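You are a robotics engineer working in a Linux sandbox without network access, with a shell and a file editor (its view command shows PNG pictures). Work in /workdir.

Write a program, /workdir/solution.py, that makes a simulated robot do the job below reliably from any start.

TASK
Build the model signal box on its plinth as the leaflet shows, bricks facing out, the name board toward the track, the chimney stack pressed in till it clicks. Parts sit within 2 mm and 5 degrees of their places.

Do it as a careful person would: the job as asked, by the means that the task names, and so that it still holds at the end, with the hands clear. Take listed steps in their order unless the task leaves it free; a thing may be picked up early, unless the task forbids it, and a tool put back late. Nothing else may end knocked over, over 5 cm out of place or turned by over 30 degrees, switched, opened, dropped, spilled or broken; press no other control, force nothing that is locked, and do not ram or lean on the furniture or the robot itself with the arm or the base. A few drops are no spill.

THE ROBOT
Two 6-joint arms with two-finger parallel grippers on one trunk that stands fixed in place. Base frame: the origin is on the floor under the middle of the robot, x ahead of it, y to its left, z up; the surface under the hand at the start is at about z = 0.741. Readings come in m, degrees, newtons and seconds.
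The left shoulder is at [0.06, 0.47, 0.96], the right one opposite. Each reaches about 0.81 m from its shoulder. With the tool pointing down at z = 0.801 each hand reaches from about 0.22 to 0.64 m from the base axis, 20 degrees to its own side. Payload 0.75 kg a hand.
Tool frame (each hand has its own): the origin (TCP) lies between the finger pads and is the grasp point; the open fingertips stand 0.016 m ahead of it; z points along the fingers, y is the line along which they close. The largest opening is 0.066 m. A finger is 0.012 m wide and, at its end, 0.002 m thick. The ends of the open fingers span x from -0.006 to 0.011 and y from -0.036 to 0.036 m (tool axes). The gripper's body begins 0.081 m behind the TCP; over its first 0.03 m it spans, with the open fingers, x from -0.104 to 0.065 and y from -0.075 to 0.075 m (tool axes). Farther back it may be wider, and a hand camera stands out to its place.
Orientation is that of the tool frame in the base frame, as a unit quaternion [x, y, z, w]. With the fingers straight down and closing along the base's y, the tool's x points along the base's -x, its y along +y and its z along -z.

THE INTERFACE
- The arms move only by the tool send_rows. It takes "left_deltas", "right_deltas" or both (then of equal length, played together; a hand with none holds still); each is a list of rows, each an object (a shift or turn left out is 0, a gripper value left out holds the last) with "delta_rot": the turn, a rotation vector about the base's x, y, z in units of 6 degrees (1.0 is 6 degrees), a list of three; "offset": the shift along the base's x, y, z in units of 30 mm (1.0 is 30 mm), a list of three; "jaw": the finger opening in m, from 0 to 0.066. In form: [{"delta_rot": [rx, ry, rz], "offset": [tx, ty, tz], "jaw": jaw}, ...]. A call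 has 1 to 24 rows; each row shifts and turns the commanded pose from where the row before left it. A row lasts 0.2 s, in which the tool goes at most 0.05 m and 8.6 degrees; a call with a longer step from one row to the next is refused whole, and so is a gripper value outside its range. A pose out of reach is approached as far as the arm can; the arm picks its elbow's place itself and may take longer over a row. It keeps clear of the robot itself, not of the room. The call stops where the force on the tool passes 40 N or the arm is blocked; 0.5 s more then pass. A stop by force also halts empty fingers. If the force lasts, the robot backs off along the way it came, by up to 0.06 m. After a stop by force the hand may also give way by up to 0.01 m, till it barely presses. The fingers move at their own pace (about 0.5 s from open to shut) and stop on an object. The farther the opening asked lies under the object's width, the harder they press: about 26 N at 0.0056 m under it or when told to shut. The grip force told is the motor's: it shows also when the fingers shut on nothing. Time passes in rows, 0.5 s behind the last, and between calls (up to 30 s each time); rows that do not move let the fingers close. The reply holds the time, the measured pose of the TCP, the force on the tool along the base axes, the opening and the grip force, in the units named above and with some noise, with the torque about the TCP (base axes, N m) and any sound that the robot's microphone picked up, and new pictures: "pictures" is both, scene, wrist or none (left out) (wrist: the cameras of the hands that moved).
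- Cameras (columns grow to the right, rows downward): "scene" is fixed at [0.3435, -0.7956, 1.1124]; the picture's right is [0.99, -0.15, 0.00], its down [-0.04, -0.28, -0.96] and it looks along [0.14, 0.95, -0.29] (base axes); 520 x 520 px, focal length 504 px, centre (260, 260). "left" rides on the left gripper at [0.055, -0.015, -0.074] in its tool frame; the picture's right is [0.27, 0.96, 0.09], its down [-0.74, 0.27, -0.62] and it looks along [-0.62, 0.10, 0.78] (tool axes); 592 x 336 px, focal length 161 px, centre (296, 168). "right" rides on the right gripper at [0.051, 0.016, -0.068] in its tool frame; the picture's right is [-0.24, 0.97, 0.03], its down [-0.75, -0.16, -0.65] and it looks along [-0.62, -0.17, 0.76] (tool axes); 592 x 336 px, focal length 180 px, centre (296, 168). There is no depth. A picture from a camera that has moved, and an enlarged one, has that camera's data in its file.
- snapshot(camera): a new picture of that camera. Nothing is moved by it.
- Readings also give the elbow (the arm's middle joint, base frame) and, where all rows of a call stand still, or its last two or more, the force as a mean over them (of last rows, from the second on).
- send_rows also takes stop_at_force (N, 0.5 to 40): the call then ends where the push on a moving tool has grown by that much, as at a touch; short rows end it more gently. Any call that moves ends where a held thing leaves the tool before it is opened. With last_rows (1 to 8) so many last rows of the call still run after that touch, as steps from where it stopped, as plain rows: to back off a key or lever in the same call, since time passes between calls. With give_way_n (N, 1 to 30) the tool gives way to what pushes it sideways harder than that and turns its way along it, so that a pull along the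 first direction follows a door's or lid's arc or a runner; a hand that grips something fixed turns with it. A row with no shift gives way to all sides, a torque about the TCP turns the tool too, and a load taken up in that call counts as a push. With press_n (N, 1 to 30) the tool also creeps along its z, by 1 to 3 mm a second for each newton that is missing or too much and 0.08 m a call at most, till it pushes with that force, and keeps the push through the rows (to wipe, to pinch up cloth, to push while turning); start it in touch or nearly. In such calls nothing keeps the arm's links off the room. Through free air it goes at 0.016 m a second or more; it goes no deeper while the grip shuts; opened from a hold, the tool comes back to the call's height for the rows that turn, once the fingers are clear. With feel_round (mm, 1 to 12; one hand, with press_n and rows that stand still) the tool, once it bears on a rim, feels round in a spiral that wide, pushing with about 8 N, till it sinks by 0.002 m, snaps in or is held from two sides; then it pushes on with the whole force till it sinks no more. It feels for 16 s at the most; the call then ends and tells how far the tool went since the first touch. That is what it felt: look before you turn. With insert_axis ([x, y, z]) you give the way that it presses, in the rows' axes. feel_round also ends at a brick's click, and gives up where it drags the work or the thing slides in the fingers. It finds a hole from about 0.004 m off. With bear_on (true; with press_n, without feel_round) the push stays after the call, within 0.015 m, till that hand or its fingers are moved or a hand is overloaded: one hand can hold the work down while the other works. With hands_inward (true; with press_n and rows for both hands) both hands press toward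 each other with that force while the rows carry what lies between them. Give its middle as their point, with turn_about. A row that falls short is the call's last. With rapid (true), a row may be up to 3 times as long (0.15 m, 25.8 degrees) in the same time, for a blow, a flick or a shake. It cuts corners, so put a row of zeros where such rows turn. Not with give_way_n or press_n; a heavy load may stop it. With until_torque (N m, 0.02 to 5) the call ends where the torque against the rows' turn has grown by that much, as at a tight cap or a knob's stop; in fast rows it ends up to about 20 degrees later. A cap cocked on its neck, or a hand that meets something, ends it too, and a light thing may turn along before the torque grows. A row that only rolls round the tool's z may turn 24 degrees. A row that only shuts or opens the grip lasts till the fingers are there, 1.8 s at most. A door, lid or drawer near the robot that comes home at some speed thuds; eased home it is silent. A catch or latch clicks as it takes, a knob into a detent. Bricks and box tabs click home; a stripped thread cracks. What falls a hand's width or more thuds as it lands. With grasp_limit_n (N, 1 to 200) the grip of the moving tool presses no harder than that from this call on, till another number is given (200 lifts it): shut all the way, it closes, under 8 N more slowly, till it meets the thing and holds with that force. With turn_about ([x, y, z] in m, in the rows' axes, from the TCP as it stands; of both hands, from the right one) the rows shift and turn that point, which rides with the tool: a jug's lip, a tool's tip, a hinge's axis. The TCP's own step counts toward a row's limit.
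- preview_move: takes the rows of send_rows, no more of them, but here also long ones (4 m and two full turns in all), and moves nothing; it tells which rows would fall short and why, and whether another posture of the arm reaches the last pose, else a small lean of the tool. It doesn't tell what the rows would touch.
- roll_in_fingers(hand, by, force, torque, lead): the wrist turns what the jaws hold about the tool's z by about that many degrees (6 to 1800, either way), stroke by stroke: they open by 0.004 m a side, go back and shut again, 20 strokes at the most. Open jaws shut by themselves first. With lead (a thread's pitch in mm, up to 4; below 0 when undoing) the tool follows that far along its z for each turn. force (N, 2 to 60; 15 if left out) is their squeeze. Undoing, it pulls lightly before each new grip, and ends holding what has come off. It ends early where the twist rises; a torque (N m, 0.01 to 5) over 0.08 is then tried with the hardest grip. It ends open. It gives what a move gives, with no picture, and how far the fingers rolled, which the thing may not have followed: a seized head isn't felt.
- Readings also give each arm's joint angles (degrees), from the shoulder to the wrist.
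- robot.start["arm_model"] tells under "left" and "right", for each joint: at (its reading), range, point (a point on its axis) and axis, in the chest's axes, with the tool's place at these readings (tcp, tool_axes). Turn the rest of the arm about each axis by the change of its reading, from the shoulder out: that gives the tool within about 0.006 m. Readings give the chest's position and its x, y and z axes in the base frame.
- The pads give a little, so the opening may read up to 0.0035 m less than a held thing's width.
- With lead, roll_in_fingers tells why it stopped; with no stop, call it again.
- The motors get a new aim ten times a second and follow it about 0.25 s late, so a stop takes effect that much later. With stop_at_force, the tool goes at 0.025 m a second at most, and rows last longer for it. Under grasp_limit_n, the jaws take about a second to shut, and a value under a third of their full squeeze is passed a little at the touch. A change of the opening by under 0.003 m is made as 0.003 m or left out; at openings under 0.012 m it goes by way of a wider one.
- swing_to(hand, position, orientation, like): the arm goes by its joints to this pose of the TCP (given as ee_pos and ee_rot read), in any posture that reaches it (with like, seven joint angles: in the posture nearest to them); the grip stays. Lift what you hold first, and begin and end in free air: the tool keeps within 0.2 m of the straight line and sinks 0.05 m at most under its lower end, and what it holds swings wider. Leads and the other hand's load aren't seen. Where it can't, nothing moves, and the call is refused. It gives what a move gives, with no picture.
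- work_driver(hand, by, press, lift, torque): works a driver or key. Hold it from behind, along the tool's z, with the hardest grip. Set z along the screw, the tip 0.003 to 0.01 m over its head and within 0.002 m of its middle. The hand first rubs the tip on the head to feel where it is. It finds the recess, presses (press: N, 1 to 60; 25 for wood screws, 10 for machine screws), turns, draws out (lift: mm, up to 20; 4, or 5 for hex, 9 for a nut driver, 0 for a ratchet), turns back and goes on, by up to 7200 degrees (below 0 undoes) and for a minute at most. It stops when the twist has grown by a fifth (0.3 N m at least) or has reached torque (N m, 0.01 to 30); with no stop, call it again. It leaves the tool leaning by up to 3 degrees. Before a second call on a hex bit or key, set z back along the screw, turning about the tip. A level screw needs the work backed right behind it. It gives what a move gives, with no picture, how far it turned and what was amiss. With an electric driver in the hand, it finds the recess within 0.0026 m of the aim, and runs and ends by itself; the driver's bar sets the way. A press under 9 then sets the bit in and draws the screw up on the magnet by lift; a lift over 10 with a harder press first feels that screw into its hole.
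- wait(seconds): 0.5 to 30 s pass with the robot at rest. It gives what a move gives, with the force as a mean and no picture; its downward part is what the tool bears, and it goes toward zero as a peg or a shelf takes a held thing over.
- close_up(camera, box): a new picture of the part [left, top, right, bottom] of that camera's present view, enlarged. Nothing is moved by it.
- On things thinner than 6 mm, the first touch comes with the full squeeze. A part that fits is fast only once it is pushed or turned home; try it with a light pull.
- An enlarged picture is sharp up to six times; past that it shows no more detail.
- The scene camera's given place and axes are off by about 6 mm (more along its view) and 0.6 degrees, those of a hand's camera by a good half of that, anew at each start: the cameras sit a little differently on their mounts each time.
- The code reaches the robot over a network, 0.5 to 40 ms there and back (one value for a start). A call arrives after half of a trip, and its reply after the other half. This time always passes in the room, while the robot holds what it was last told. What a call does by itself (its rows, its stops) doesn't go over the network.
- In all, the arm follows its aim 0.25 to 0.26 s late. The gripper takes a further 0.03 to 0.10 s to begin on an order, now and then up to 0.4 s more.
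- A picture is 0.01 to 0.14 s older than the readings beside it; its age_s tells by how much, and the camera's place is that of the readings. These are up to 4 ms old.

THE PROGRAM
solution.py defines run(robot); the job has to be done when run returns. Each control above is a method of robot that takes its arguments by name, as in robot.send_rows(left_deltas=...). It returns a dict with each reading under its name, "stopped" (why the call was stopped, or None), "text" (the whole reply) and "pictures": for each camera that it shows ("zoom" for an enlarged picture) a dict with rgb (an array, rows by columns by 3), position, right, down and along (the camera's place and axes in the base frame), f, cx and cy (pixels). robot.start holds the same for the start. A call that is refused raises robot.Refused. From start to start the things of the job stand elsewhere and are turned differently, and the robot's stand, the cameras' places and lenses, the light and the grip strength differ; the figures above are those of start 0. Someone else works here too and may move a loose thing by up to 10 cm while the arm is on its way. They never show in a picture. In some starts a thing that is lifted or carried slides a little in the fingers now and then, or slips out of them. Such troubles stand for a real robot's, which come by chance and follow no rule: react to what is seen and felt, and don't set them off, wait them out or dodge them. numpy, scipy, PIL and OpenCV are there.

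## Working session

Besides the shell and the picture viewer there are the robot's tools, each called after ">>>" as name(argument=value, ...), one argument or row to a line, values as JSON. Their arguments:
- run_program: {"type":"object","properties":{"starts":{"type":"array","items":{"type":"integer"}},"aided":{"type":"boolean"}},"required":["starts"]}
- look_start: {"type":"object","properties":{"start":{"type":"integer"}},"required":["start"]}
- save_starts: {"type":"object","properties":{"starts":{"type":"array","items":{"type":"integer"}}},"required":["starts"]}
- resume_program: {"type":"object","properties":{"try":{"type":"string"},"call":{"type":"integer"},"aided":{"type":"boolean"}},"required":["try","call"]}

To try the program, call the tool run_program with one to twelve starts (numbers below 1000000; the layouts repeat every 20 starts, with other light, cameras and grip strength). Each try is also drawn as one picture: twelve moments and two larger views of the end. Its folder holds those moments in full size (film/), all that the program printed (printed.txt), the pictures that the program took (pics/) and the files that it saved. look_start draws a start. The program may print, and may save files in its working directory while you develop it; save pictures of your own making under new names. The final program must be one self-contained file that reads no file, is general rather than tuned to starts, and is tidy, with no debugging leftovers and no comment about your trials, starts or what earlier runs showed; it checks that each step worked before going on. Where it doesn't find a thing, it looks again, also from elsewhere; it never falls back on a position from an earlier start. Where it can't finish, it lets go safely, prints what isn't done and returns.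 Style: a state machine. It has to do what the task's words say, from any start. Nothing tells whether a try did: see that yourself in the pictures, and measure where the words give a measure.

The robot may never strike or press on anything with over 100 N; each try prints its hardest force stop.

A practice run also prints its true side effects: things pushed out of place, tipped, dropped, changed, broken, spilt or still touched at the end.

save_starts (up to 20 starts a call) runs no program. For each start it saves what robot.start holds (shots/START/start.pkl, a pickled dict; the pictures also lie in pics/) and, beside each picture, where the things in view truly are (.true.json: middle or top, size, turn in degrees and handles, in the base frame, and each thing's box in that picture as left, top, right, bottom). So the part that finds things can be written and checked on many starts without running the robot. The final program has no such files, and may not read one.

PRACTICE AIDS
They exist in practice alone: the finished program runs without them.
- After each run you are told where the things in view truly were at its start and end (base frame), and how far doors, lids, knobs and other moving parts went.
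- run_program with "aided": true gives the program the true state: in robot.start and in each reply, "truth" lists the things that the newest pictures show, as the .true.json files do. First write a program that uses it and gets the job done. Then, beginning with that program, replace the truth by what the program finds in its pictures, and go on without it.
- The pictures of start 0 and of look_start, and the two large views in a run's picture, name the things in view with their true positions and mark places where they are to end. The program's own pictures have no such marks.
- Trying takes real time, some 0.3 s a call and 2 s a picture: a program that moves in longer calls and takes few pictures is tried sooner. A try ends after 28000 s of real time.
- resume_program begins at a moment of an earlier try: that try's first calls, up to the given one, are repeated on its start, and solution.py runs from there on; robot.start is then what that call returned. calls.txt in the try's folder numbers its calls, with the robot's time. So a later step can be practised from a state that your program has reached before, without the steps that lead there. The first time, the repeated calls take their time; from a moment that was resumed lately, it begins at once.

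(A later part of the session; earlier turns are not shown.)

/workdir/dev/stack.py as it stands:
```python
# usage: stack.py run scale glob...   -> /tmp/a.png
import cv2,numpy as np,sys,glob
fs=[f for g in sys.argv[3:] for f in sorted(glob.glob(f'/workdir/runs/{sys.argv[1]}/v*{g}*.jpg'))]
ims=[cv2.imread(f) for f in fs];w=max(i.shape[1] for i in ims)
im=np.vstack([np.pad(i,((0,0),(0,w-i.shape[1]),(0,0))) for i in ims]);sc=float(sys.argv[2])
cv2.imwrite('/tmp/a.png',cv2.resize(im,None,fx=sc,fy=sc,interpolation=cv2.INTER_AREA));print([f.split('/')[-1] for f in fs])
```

>>> run_program(
  starts=[78,47,38,71,74,57],
)

```text
start 78: the program ran to its end; ended at 2130 s after 1136 calls; force stops 0; side effects: none; picture: runs/036_start78/film.png
truly, at the start (base frame, m): two-window wall middle [0.474, 0.316, 0.774], turned -97.0 degrees; flue wall middle [0.408, 0.324, 0.774], turned -97.0 degrees; door wall middle [0.341, 0.369, 0.774], turned -97.0 degrees; one-window wall middle [0.345, 0.296, 0.774], turned -102.0 degrees; socketed floor middle [0.479, 0.178, 0.759], turned -9.0 degrees; lever frame middle [0.332, -0.075, 0.768], turned 89.0 degrees; model stove middle [0.369, -0.152, 0.77], turned -69.0 degrees; model desk middle [0.196, -0.124, 0.753], turned -151.0 degrees; glazed cabin middle [0.433, -0.089, 0.775], turned 135.0 degrees; slate roof middle [0.457, 0.05, 0.767], turned -81.0 degrees; green stair unit middle [0.416, -0.172, 0.779], turned 176.0 degrees; brick chimney stack middle [0.414, 0.501, 0.748], turned 137.0 degrees; signal box plinth middle [0.341, 0.113, 0.781], turned -97.0 degrees; signal box kit board middle [0.381, 0.108, 0.751], turned -97.0 degrees; blue plug middle [0.499, 0.514, 0.748], turned 83.0 degrees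; red plug middle [0.575, 0.505, 0.748], turned 83.0 degrees
truly, at the end (base frame, m): two-window wall middle [0.338, 0.133, 0.787], turned -97.0 degrees; flue wall middle [0.375, 0.129, 0.787], turned 83.0 degrees; door wall middle [0.362, 0.176, 0.787], turned 173.0 degrees; one-window wall middle [0.351, 0.087, 0.787], turned -7.0 degrees; socketed floor middle [0.356, 0.132, 0.811], turned -97.0 degrees; lever frame middle [0.332, -0.075, 0.768], turned 89.0 degrees; model stove middle [0.355, 0.147, 0.824], turned -41.0 degrees; model desk middle [0.363, 0.118, 0.824], turned 83.0 degrees; glazed cabin middle [0.433, -0.089, 0.775], turned 135.0 degrees; slate roof middle [0.457, 0.05, 0.767], turned -81.0 degrees; green stair unit middle [0.348, 0.061, 0.786], turned -97.0 degrees; brick chimney stack middle [0.414, 0.501, 0.748], turned 137.0 degrees; green t-shirt middle [0.461, -0.414, 0.773], its own corners (two of the hem, then the upper outer ends) [[0.54, -0.419, 0.743], [0.468, -0.419, 0.743], [0.424, -0.311, 0.743], [0.507, -0.497, 0.743]], the middle of its top edge [0.381, -0.382, 0.747], 20% lying open
In place: flue wall
In place: two-window wall
In place: one-window wall
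In place: door wall
In place: floor
In place: stairs
In place: desk
INSERT: TEST DROP
INSPECT: neither hand can take the stove
INSPECT: the stove is not where it was
SURVEY: no hand can get a look there
INSPECT: neither hand can take the stove
INSPECT: no hand can get a look there
INSPECT: no hand can get a look there
INSPECT: no hand can get a look there
INSPECT: no hand can get a look there
INSPECT: no hand can get a look there
INSPECT: no hand can get a look there
INSPECT: no hand can get a look there
Not done: stove, lever frame, cabin, roof, chimney

start 47: the program ran to its end; ended at 7267 s after 3149 calls; force stops 0; side effects: sb roof on the floor; sb stack on the floor; picture: runs/036_start47/film.png
truly, at the start (base frame, m): two-window wall middle [0.548, 0.179, 0.784], turned -91.0 degrees; flue wall middle [0.498, 0.177, 0.784], turned -95.0 degrees; door wall middle [0.424, 0.223, 0.784], turned -95.0 degrees; one-window wall middle [0.402, 0.144, 0.784], turned -107.0 degrees; socketed floor middle [0.565, -0.098, 0.768], turned 121.0 degrees; lever frame middle [0.306, -0.343, 0.777], turned 165.0 degrees; model stove middle [0.356, -0.267, 0.78], turned -118.0 degrees; model desk middle [0.439, -0.344, 0.772], turned -130.0 degrees; glazed cabin middle [0.562, -0.245, 0.785], turned 92.0 degrees; slate roof middle [0.439, -0.239, 0.776], turned 123.0 degrees; green stair unit middle [0.508, -0.337, 0.789], turned 6.0 degrees; brick chimney stack middle [0.652, 0.189, 0.756], turned -34.0 degrees; signal box plinth middle [0.432, -0.05, 0.791], turned -95.0 degrees; signal box kit board middle [0.474, -0.054, 0.759], turned -95.0 degrees; blue plug middle [0.582, 0.355, 0.756], turned 85.0 degrees
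truly, at the end (base frame, m): two-window wall middle [0.429, -0.021, 0.797], turned -94.0 degrees; flue wall middle [0.468, -0.024, 0.797], turned 86.0 degrees; door wall middle [0.452, 0.024, 0.797], turned 176.0 degrees; one-window wall middle [0.445, -0.07, 0.797], turned -4.0 degrees; socketed floor middle [0.448, -0.023, 0.823], turned -94.0 degrees; lever frame middle [0.439, -0.016, 0.842], turned -94.0 degrees; model stove middle [0.459, 0.008, 0.845], turned -5.0 degrees; model desk middle [0.456, -0.037, 0.837], turned 86.0 degrees; glazed cabin middle [0.448, -0.022, 0.85], turned -94.0 degrees; slate roof middle [0.47, 0.019, 0.025], turned -53.0 degrees; green stair unit middle [0.443, -0.099, 0.797], turned -94.0 degrees; brick chimney stack middle [0.459, 0.05, 0.052], turned -54.0 degrees
In place: flue wall
In place: two-window wall
In place: one-window wall
In place: door wall
In place: floor
In place: stairs
In place: desk
INSERT: TEST DROP
INSERT: the stove does not go in
In place: stove
In place: lever frame
In place: cabin
INSERT: TEST DROP
In place: roof
PICK: the left arm stopped: stopped in row 3 (left hand): the held thing left the tool; the commanded pose is now the measured one
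PICK: the fingers did not close on the chimney
INSPECT: the left arm fell short
PICK: the fingers did not close on the chimney
INSPECT: the chimney is not where it was
INSERT: TEST DROP
CHECK: the roof does not sit right
No longer in place: roof
INSPECT: the roof is not where it was
SURVEY: the roof is nowhere to be seen
SURVEY: the roof is nowhere to be seen
SURVEY: the roof is nowhere to be seen
SURVEY: the roof is nowhere to be seen
Not done: roof, chimney

start 38: the program ran to its end; ended at 1659 s after 936 calls; force stops 0; side effects: none; picture: runs/036_start38/film.png
truly, at the start (base frame, m): two-window wall middle [0.474, 0.316, 0.774], turned -97.0 degrees; flue wall middle [0.408, 0.324, 0.774], turned -97.0 degrees; door wall middle [0.341, 0.369, 0.774], turned -97.0 degrees; one-window wall middle [0.345, 0.296, 0.774], turned -102.0 degrees; socketed floor middle [0.479, 0.178, 0.759], turned -9.0 degrees; lever frame middle [0.332, -0.075, 0.768], turned 89.0 degrees; model stove middle [0.369, -0.152, 0.77], turned -69.0 degrees; model desk middle [0.196, -0.124, 0.753], turned -151.0 degrees; glazed cabin middle [0.433, -0.089, 0.775], turned 135.0 degrees; slate roof middle [0.457, 0.05, 0.767], turned -81.0 degrees; green stair unit middle [0.416, -0.172, 0.779], turned 176.0 degrees; brick chimney stack middle [0.414, 0.501, 0.748], turned 137.0 degrees; signal box plinth middle [0.341, 0.113, 0.781], turned -97.0 degrees; signal box kit board middle [0.381, 0.108, 0.751], turned -97.0 degrees; blue plug middle [0.5, 0.514, 0.748], turned 83.0 degrees; red plug middle [0.575, 0.505, 0.748], turned 83.0 degrees
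truly, at the end (base frame, m): two-window wall middle [0.338, 0.133, 0.787], turned -97.0 degrees; flue wall middle [0.374, 0.13, 0.787], turned 83.0 degrees; door wall middle [0.361, 0.176, 0.787], turned 173.0 degrees; one-window wall middle [0.35, 0.088, 0.787], turned -7.0 degrees; socketed floor middle [0.355, 0.134, 0.815], turned -94.0 degrees; lever frame middle [0.332, -0.075, 0.768], turned 89.0 degrees; model stove middle [0.369, -0.152, 0.77], turned -68.0 degrees; model desk middle [0.196, -0.124, 0.753], turned -151.0 degrees; glazed cabin middle [0.433, -0.089, 0.775], turned 135.0 degrees; slate roof middle [0.457, 0.05, 0.767], turned -81.0 degrees; green stair unit middle [0.416, -0.172, 0.779], turned 176.0 degrees; brick chimney stack middle [0.414, 0.501, 0.748], turned 137.0 degrees; green t-shirt middle [0.461, -0.414, 0.773], its own corners (two of the hem, then the upper outer ends) [[0.54, -0.419, 0.743], [0.468, -0.419, 0.743], [0.424, -0.311, 0.743], [0.507, -0.497, 0.743]], the middle of its top edge [0.381, -0.382, 0.747], 20% lying open
In place: flue wall
In place: two-window wall
In place: one-window wall
In place: door wall
INSERT: TEST DROP
INSPECT: no hand can get a look there
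INSPECT: no hand can get a look there
INSPECT: no hand can get a look there
INSPECT: no hand can get a look there
INSPECT: no hand can get a look there
INSPECT: no hand can get a look there
INSPECT: no hand can get a look there
INSPECT: no hand can get a look there
INSPECT: no hand can get a look there
INSPECT: no hand can get a look there
INSPECT: no hand can get a look there
Not done: floor, stairs, desk, stove, lever frame, cabin, roof, chimney

start 71: the program ran to its end; ended at 2854 s after 1157 calls; force stops 0; side effects: none; picture: runs/036_start71/film.png
truly, at the start (base frame, m): two-window wall middle [0.497, 0.103, 0.767], turned -92.0 degrees; flue wall middle [0.426, 0.092, 0.767], turned -92.0 degrees; door wall middle [0.351, 0.135, 0.767], turned -92.0 degrees; one-window wall middle [0.334, 0.066, 0.767], turned -87.0 degrees; socketed floor middle [0.536, -0.201, 0.751], turned 122.0 degrees; lever frame middle [0.543, -0.379, 0.76], turned -56.0 degrees; model stove middle [0.332, -0.252, 0.763], turned -64.0 degrees; model desk middle [0.524, -0.398, 0.755], turned -70.0 degrees; glazed cabin middle [0.505, -0.312, 0.768], turned 87.0 degrees; slate roof middle [0.391, -0.304, 0.759], turned -46.0 degrees; green stair unit middle [0.469, -0.398, 0.772], turned 119.0 degrees; brick chimney stack middle [0.289, -0.224, 0.75], turned 67.0 degrees; signal box plinth middle [0.372, -0.135, 0.774], turned -92.0 degrees; signal box kit board middle [0.414, -0.137, 0.742], turned -92.0 degrees; blue plug middle [0.502, 0.277, 0.739], turned 88.0 degrees; red plug middle [0.578, 0.274, 0.739], turned 88.0 degrees
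truly, at the end (base frame, m): two-window wall middle [0.353, -0.125, 0.784], turned -77.0 degrees; flue wall middle [0.407, -0.112, 0.78], turned 88.0 degrees; door wall middle [0.351, 0.135, 0.767], turned -92.0 degrees; one-window wall middle [0.334, 0.066, 0.767], turned -87.0 degrees; socketed floor middle [0.536, -0.201, 0.751], turned 122.0 degrees; lever frame middle [0.543, -0.379, 0.76], turned -56.0 degrees; model stove middle [0.332, -0.252, 0.763], turned -64.0 degrees; model desk middle [0.524, -0.398, 0.755], turned -70.0 degrees; glazed cabin middle [0.505, -0.312, 0.768], turned 87.0 degrees; slate roof middle [0.391, -0.304, 0.759], turned -46.0 degrees; green stair unit middle [0.469, -0.398, 0.772], turned 119.0 degrees; brick chimney stack middle [0.289, -0.224, 0.75], turned 67.0 degrees
In place: flue wall
INSERT: TEST DROP
SURVEY: the two-window wall is nowhere to be seen
SURVEY: the two-window wall is nowhere to be seen
SURVEY: the two-window wall is nowhere to be seen
SURVEY: the two-window wall is nowhere to be seen
Not done: two-window wall, one-window wall, door wall, floor, stairs, desk, stove, lever frame, cabin, roof, chimney

start 74: the program ran to its end; ended at 5668 s after 2407 calls; force stops 0; side effects: none; picture: runs/036_start74/film.png
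truly, at the start (base frame, m): two-window wall middle [0.553, 0.177, 0.768], turned -83.0 degrees; flue wall middle [0.483, 0.169, 0.768], turned -83.0 degrees; door wall middle [0.403, 0.198, 0.768], turned -83.0 degrees; one-window wall middle [0.434, 0.118, 0.768], turned -83.0 degrees; socketed floor middle [0.602, 0.238, 0.752], turned 141.0 degrees; lever frame middle [0.376, -0.026, 0.762], turned 128.0 degrees; model stove middle [0.584, -0.292, 0.764], turned 137.0 degrees; model desk middle [0.396, -0.25, 0.757], turned -40.0 degrees; glazed cabin middle [0.597, -0.078, 0.769], turned -74.0 degrees; slate roof middle [0.535, -0.26, 0.761], turned -109.0 degrees; green stair unit middle [0.625, -0.315, 0.773], turned 34.0 degrees; brick chimney stack middle [0.611, 0.042, 0.751], turned 88.0 degrees; signal box plinth middle [0.467, -0.064, 0.775], turned -83.0 degrees; signal box kit board middle [0.509, -0.059, 0.744], turned -83.0 degrees; blue plug middle [0.528, 0.364, 0.74], turned 97.0 degrees; yellow plug middle [0.561, 0.412, 0.74], turned 97.0 degrees
truly, at the end (base frame, m): two-window wall middle [0.461, -0.047, 0.781], turned -83.0 degrees; flue wall middle [0.499, -0.042, 0.781], turned 97.0 degrees; door wall middle [0.473, 0.001, 0.781], turned -173.0 degrees; one-window wall middle [0.485, -0.091, 0.781], turned 7.0 degrees; socketed floor middle [0.479, -0.045, 0.807], turned -83.0 degrees; lever frame middle [0.469, -0.04, 0.826], turned -83.0 degrees; model stove middle [0.483, -0.013, 0.828], turned -173.0 degrees; model desk middle [0.489, -0.058, 0.821], turned 97.0 degrees; glazed cabin middle [0.479, -0.045, 0.833], turned -83.0 degrees; slate roof middle [0.478, -0.046, 0.868], turned -83.0 degrees; green stair unit middle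 [0.489, -0.12, 0.781], turned -83.0 degrees; brick chimney stack middle [0.688, 0.001, 0.74], turned -67.0 degrees
In place: flue wall
In place: two-window wall
INSERT: TEST DROP
INSPECT: the one-window wall is not where it was
INSPECT: the one-window wall is not where it was
INSPECT: the one-window wall is not where it was
INSPECT: the one-window wall is not where it was
INSPECT: the one-window wall is not where it was
In place: one-window wall
PICK: the fingers caught something else with the door wall
PICK: the fingers did not close on the door wall
INSPECT: the door wall is not where it was
In place: door wall
In place: floor
In place: stairs
In place: desk
In place: stove
In place: lever frame
INSERT: TEST DROP
In place: cabin
In place: roof
INSERT: TEST DROP
INSPECT: neither hand can take the chimney
INSPECT: neither hand can take the chimney
INSPECT: neither hand can take the chimney
INSPECT: neither hand can take the chimney
INSPECT: neither hand can take the chimney
INSPECT: neither hand can take the chimney
INSPECT: neither hand can take the chimney
INSPECT: neither hand can take the chimney
INSPECT: neither hand can take the chimney
INSPECT: neither hand can take the chimney
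INSPECT: neither hand can take the chimney
Not done: chimney

start 57: the program ran to its end; ended at 2013 s after 943 calls; force stops 0; side effects: none; picture: runs/036_start57/film.png
truly, at the start (base frame, m): two-window wall middle [0.507, 0.234, 0.766], turned -93.0 degrees; flue wall middle [0.454, 0.234, 0.766], turned -90.0 degrees; door wall middle [0.389, 0.264, 0.766], turned -86.0 degrees; one-window wall middle [0.378, 0.195, 0.766], turned -90.0 degrees; socketed floor middle [0.603, 0.148, 0.748], turned 80.0 degrees; lever frame middle [0.313, -0.133, 0.76], turned -8.0 degrees; model stove middle [0.627, -0.229, 0.739], turned -85.0 degrees; model desk middle [0.341, -0.223, 0.755], turned 113.0 degrees; glazed cabin middle [0.532, -0.121, 0.768], turned 19.0 degrees; slate roof middle [0.451, -0.175, 0.759], turned 116.0 degrees; green stair unit middle [0.542, -0.252, 0.772], turned -9.0 degrees; brick chimney stack middle [0.416, 0.188, 0.75], turned 138.0 degrees; signal box plinth middle [0.409, 0.005, 0.773], turned -90.0 degrees; signal box kit board middle [0.451, 0.005, 0.742], turned -90.0 degrees; blue plug middle [0.522, 0.422, 0.739], turned 90.0 degrees
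truly, at the end (base frame, m): two-window wall middle [0.405, 0.025, 0.78], turned -90.0 degrees; flue wall middle [0.442, 0.026, 0.78], turned 90.0 degrees; door wall middle [0.387, 0.271, 0.753], turned -89.0 degrees; one-window wall middle [0.422, -0.021, 0.78], turned 0.0 degrees; socketed floor middle [0.611, 0.146, 0.742], turned 91.0 degrees; lever frame middle [0.313, -0.133, 0.76], turned -8.0 degrees; model stove middle [0.627, -0.229, 0.739], turned -85.0 degrees; model desk middle [0.341, -0.223, 0.755], turned 113.0 degrees; glazed cabin middle [0.532, -0.121, 0.768], turned 19.0 degrees; slate roof middle [0.451, -0.175, 0.759], turned 116.0 degrees; green stair unit middle [0.542, -0.252, 0.772], turned -9.0 degrees; brick chimney stack middle [0.416, 0.188, 0.75], turned 138.0 degrees
In place: flue wall
In place: two-window wall
In place: one-window wall
PICK: the fingers did not close on the door wall
PICK: the fingers did not close on the door wall
PICK: the fingers did not close on the door wall
PICK: the fingers did not close on the door wall
PICK: the fingers did not close on the door wall
PICK: the fingers did not close on the door wall
PICK: the fingers did not close on the door wall
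PICK: the fingers did not close on the door wall
PICK: the fingers did not close on the door wall
PICK: the fingers did not close on the door wall
PICK: the fingers did not close on the door wall
PICK: the fingers did not close on the door wall
Not done: door wall, floor, stairs, desk, stove, lever frame, cabin, roof, chimney
```

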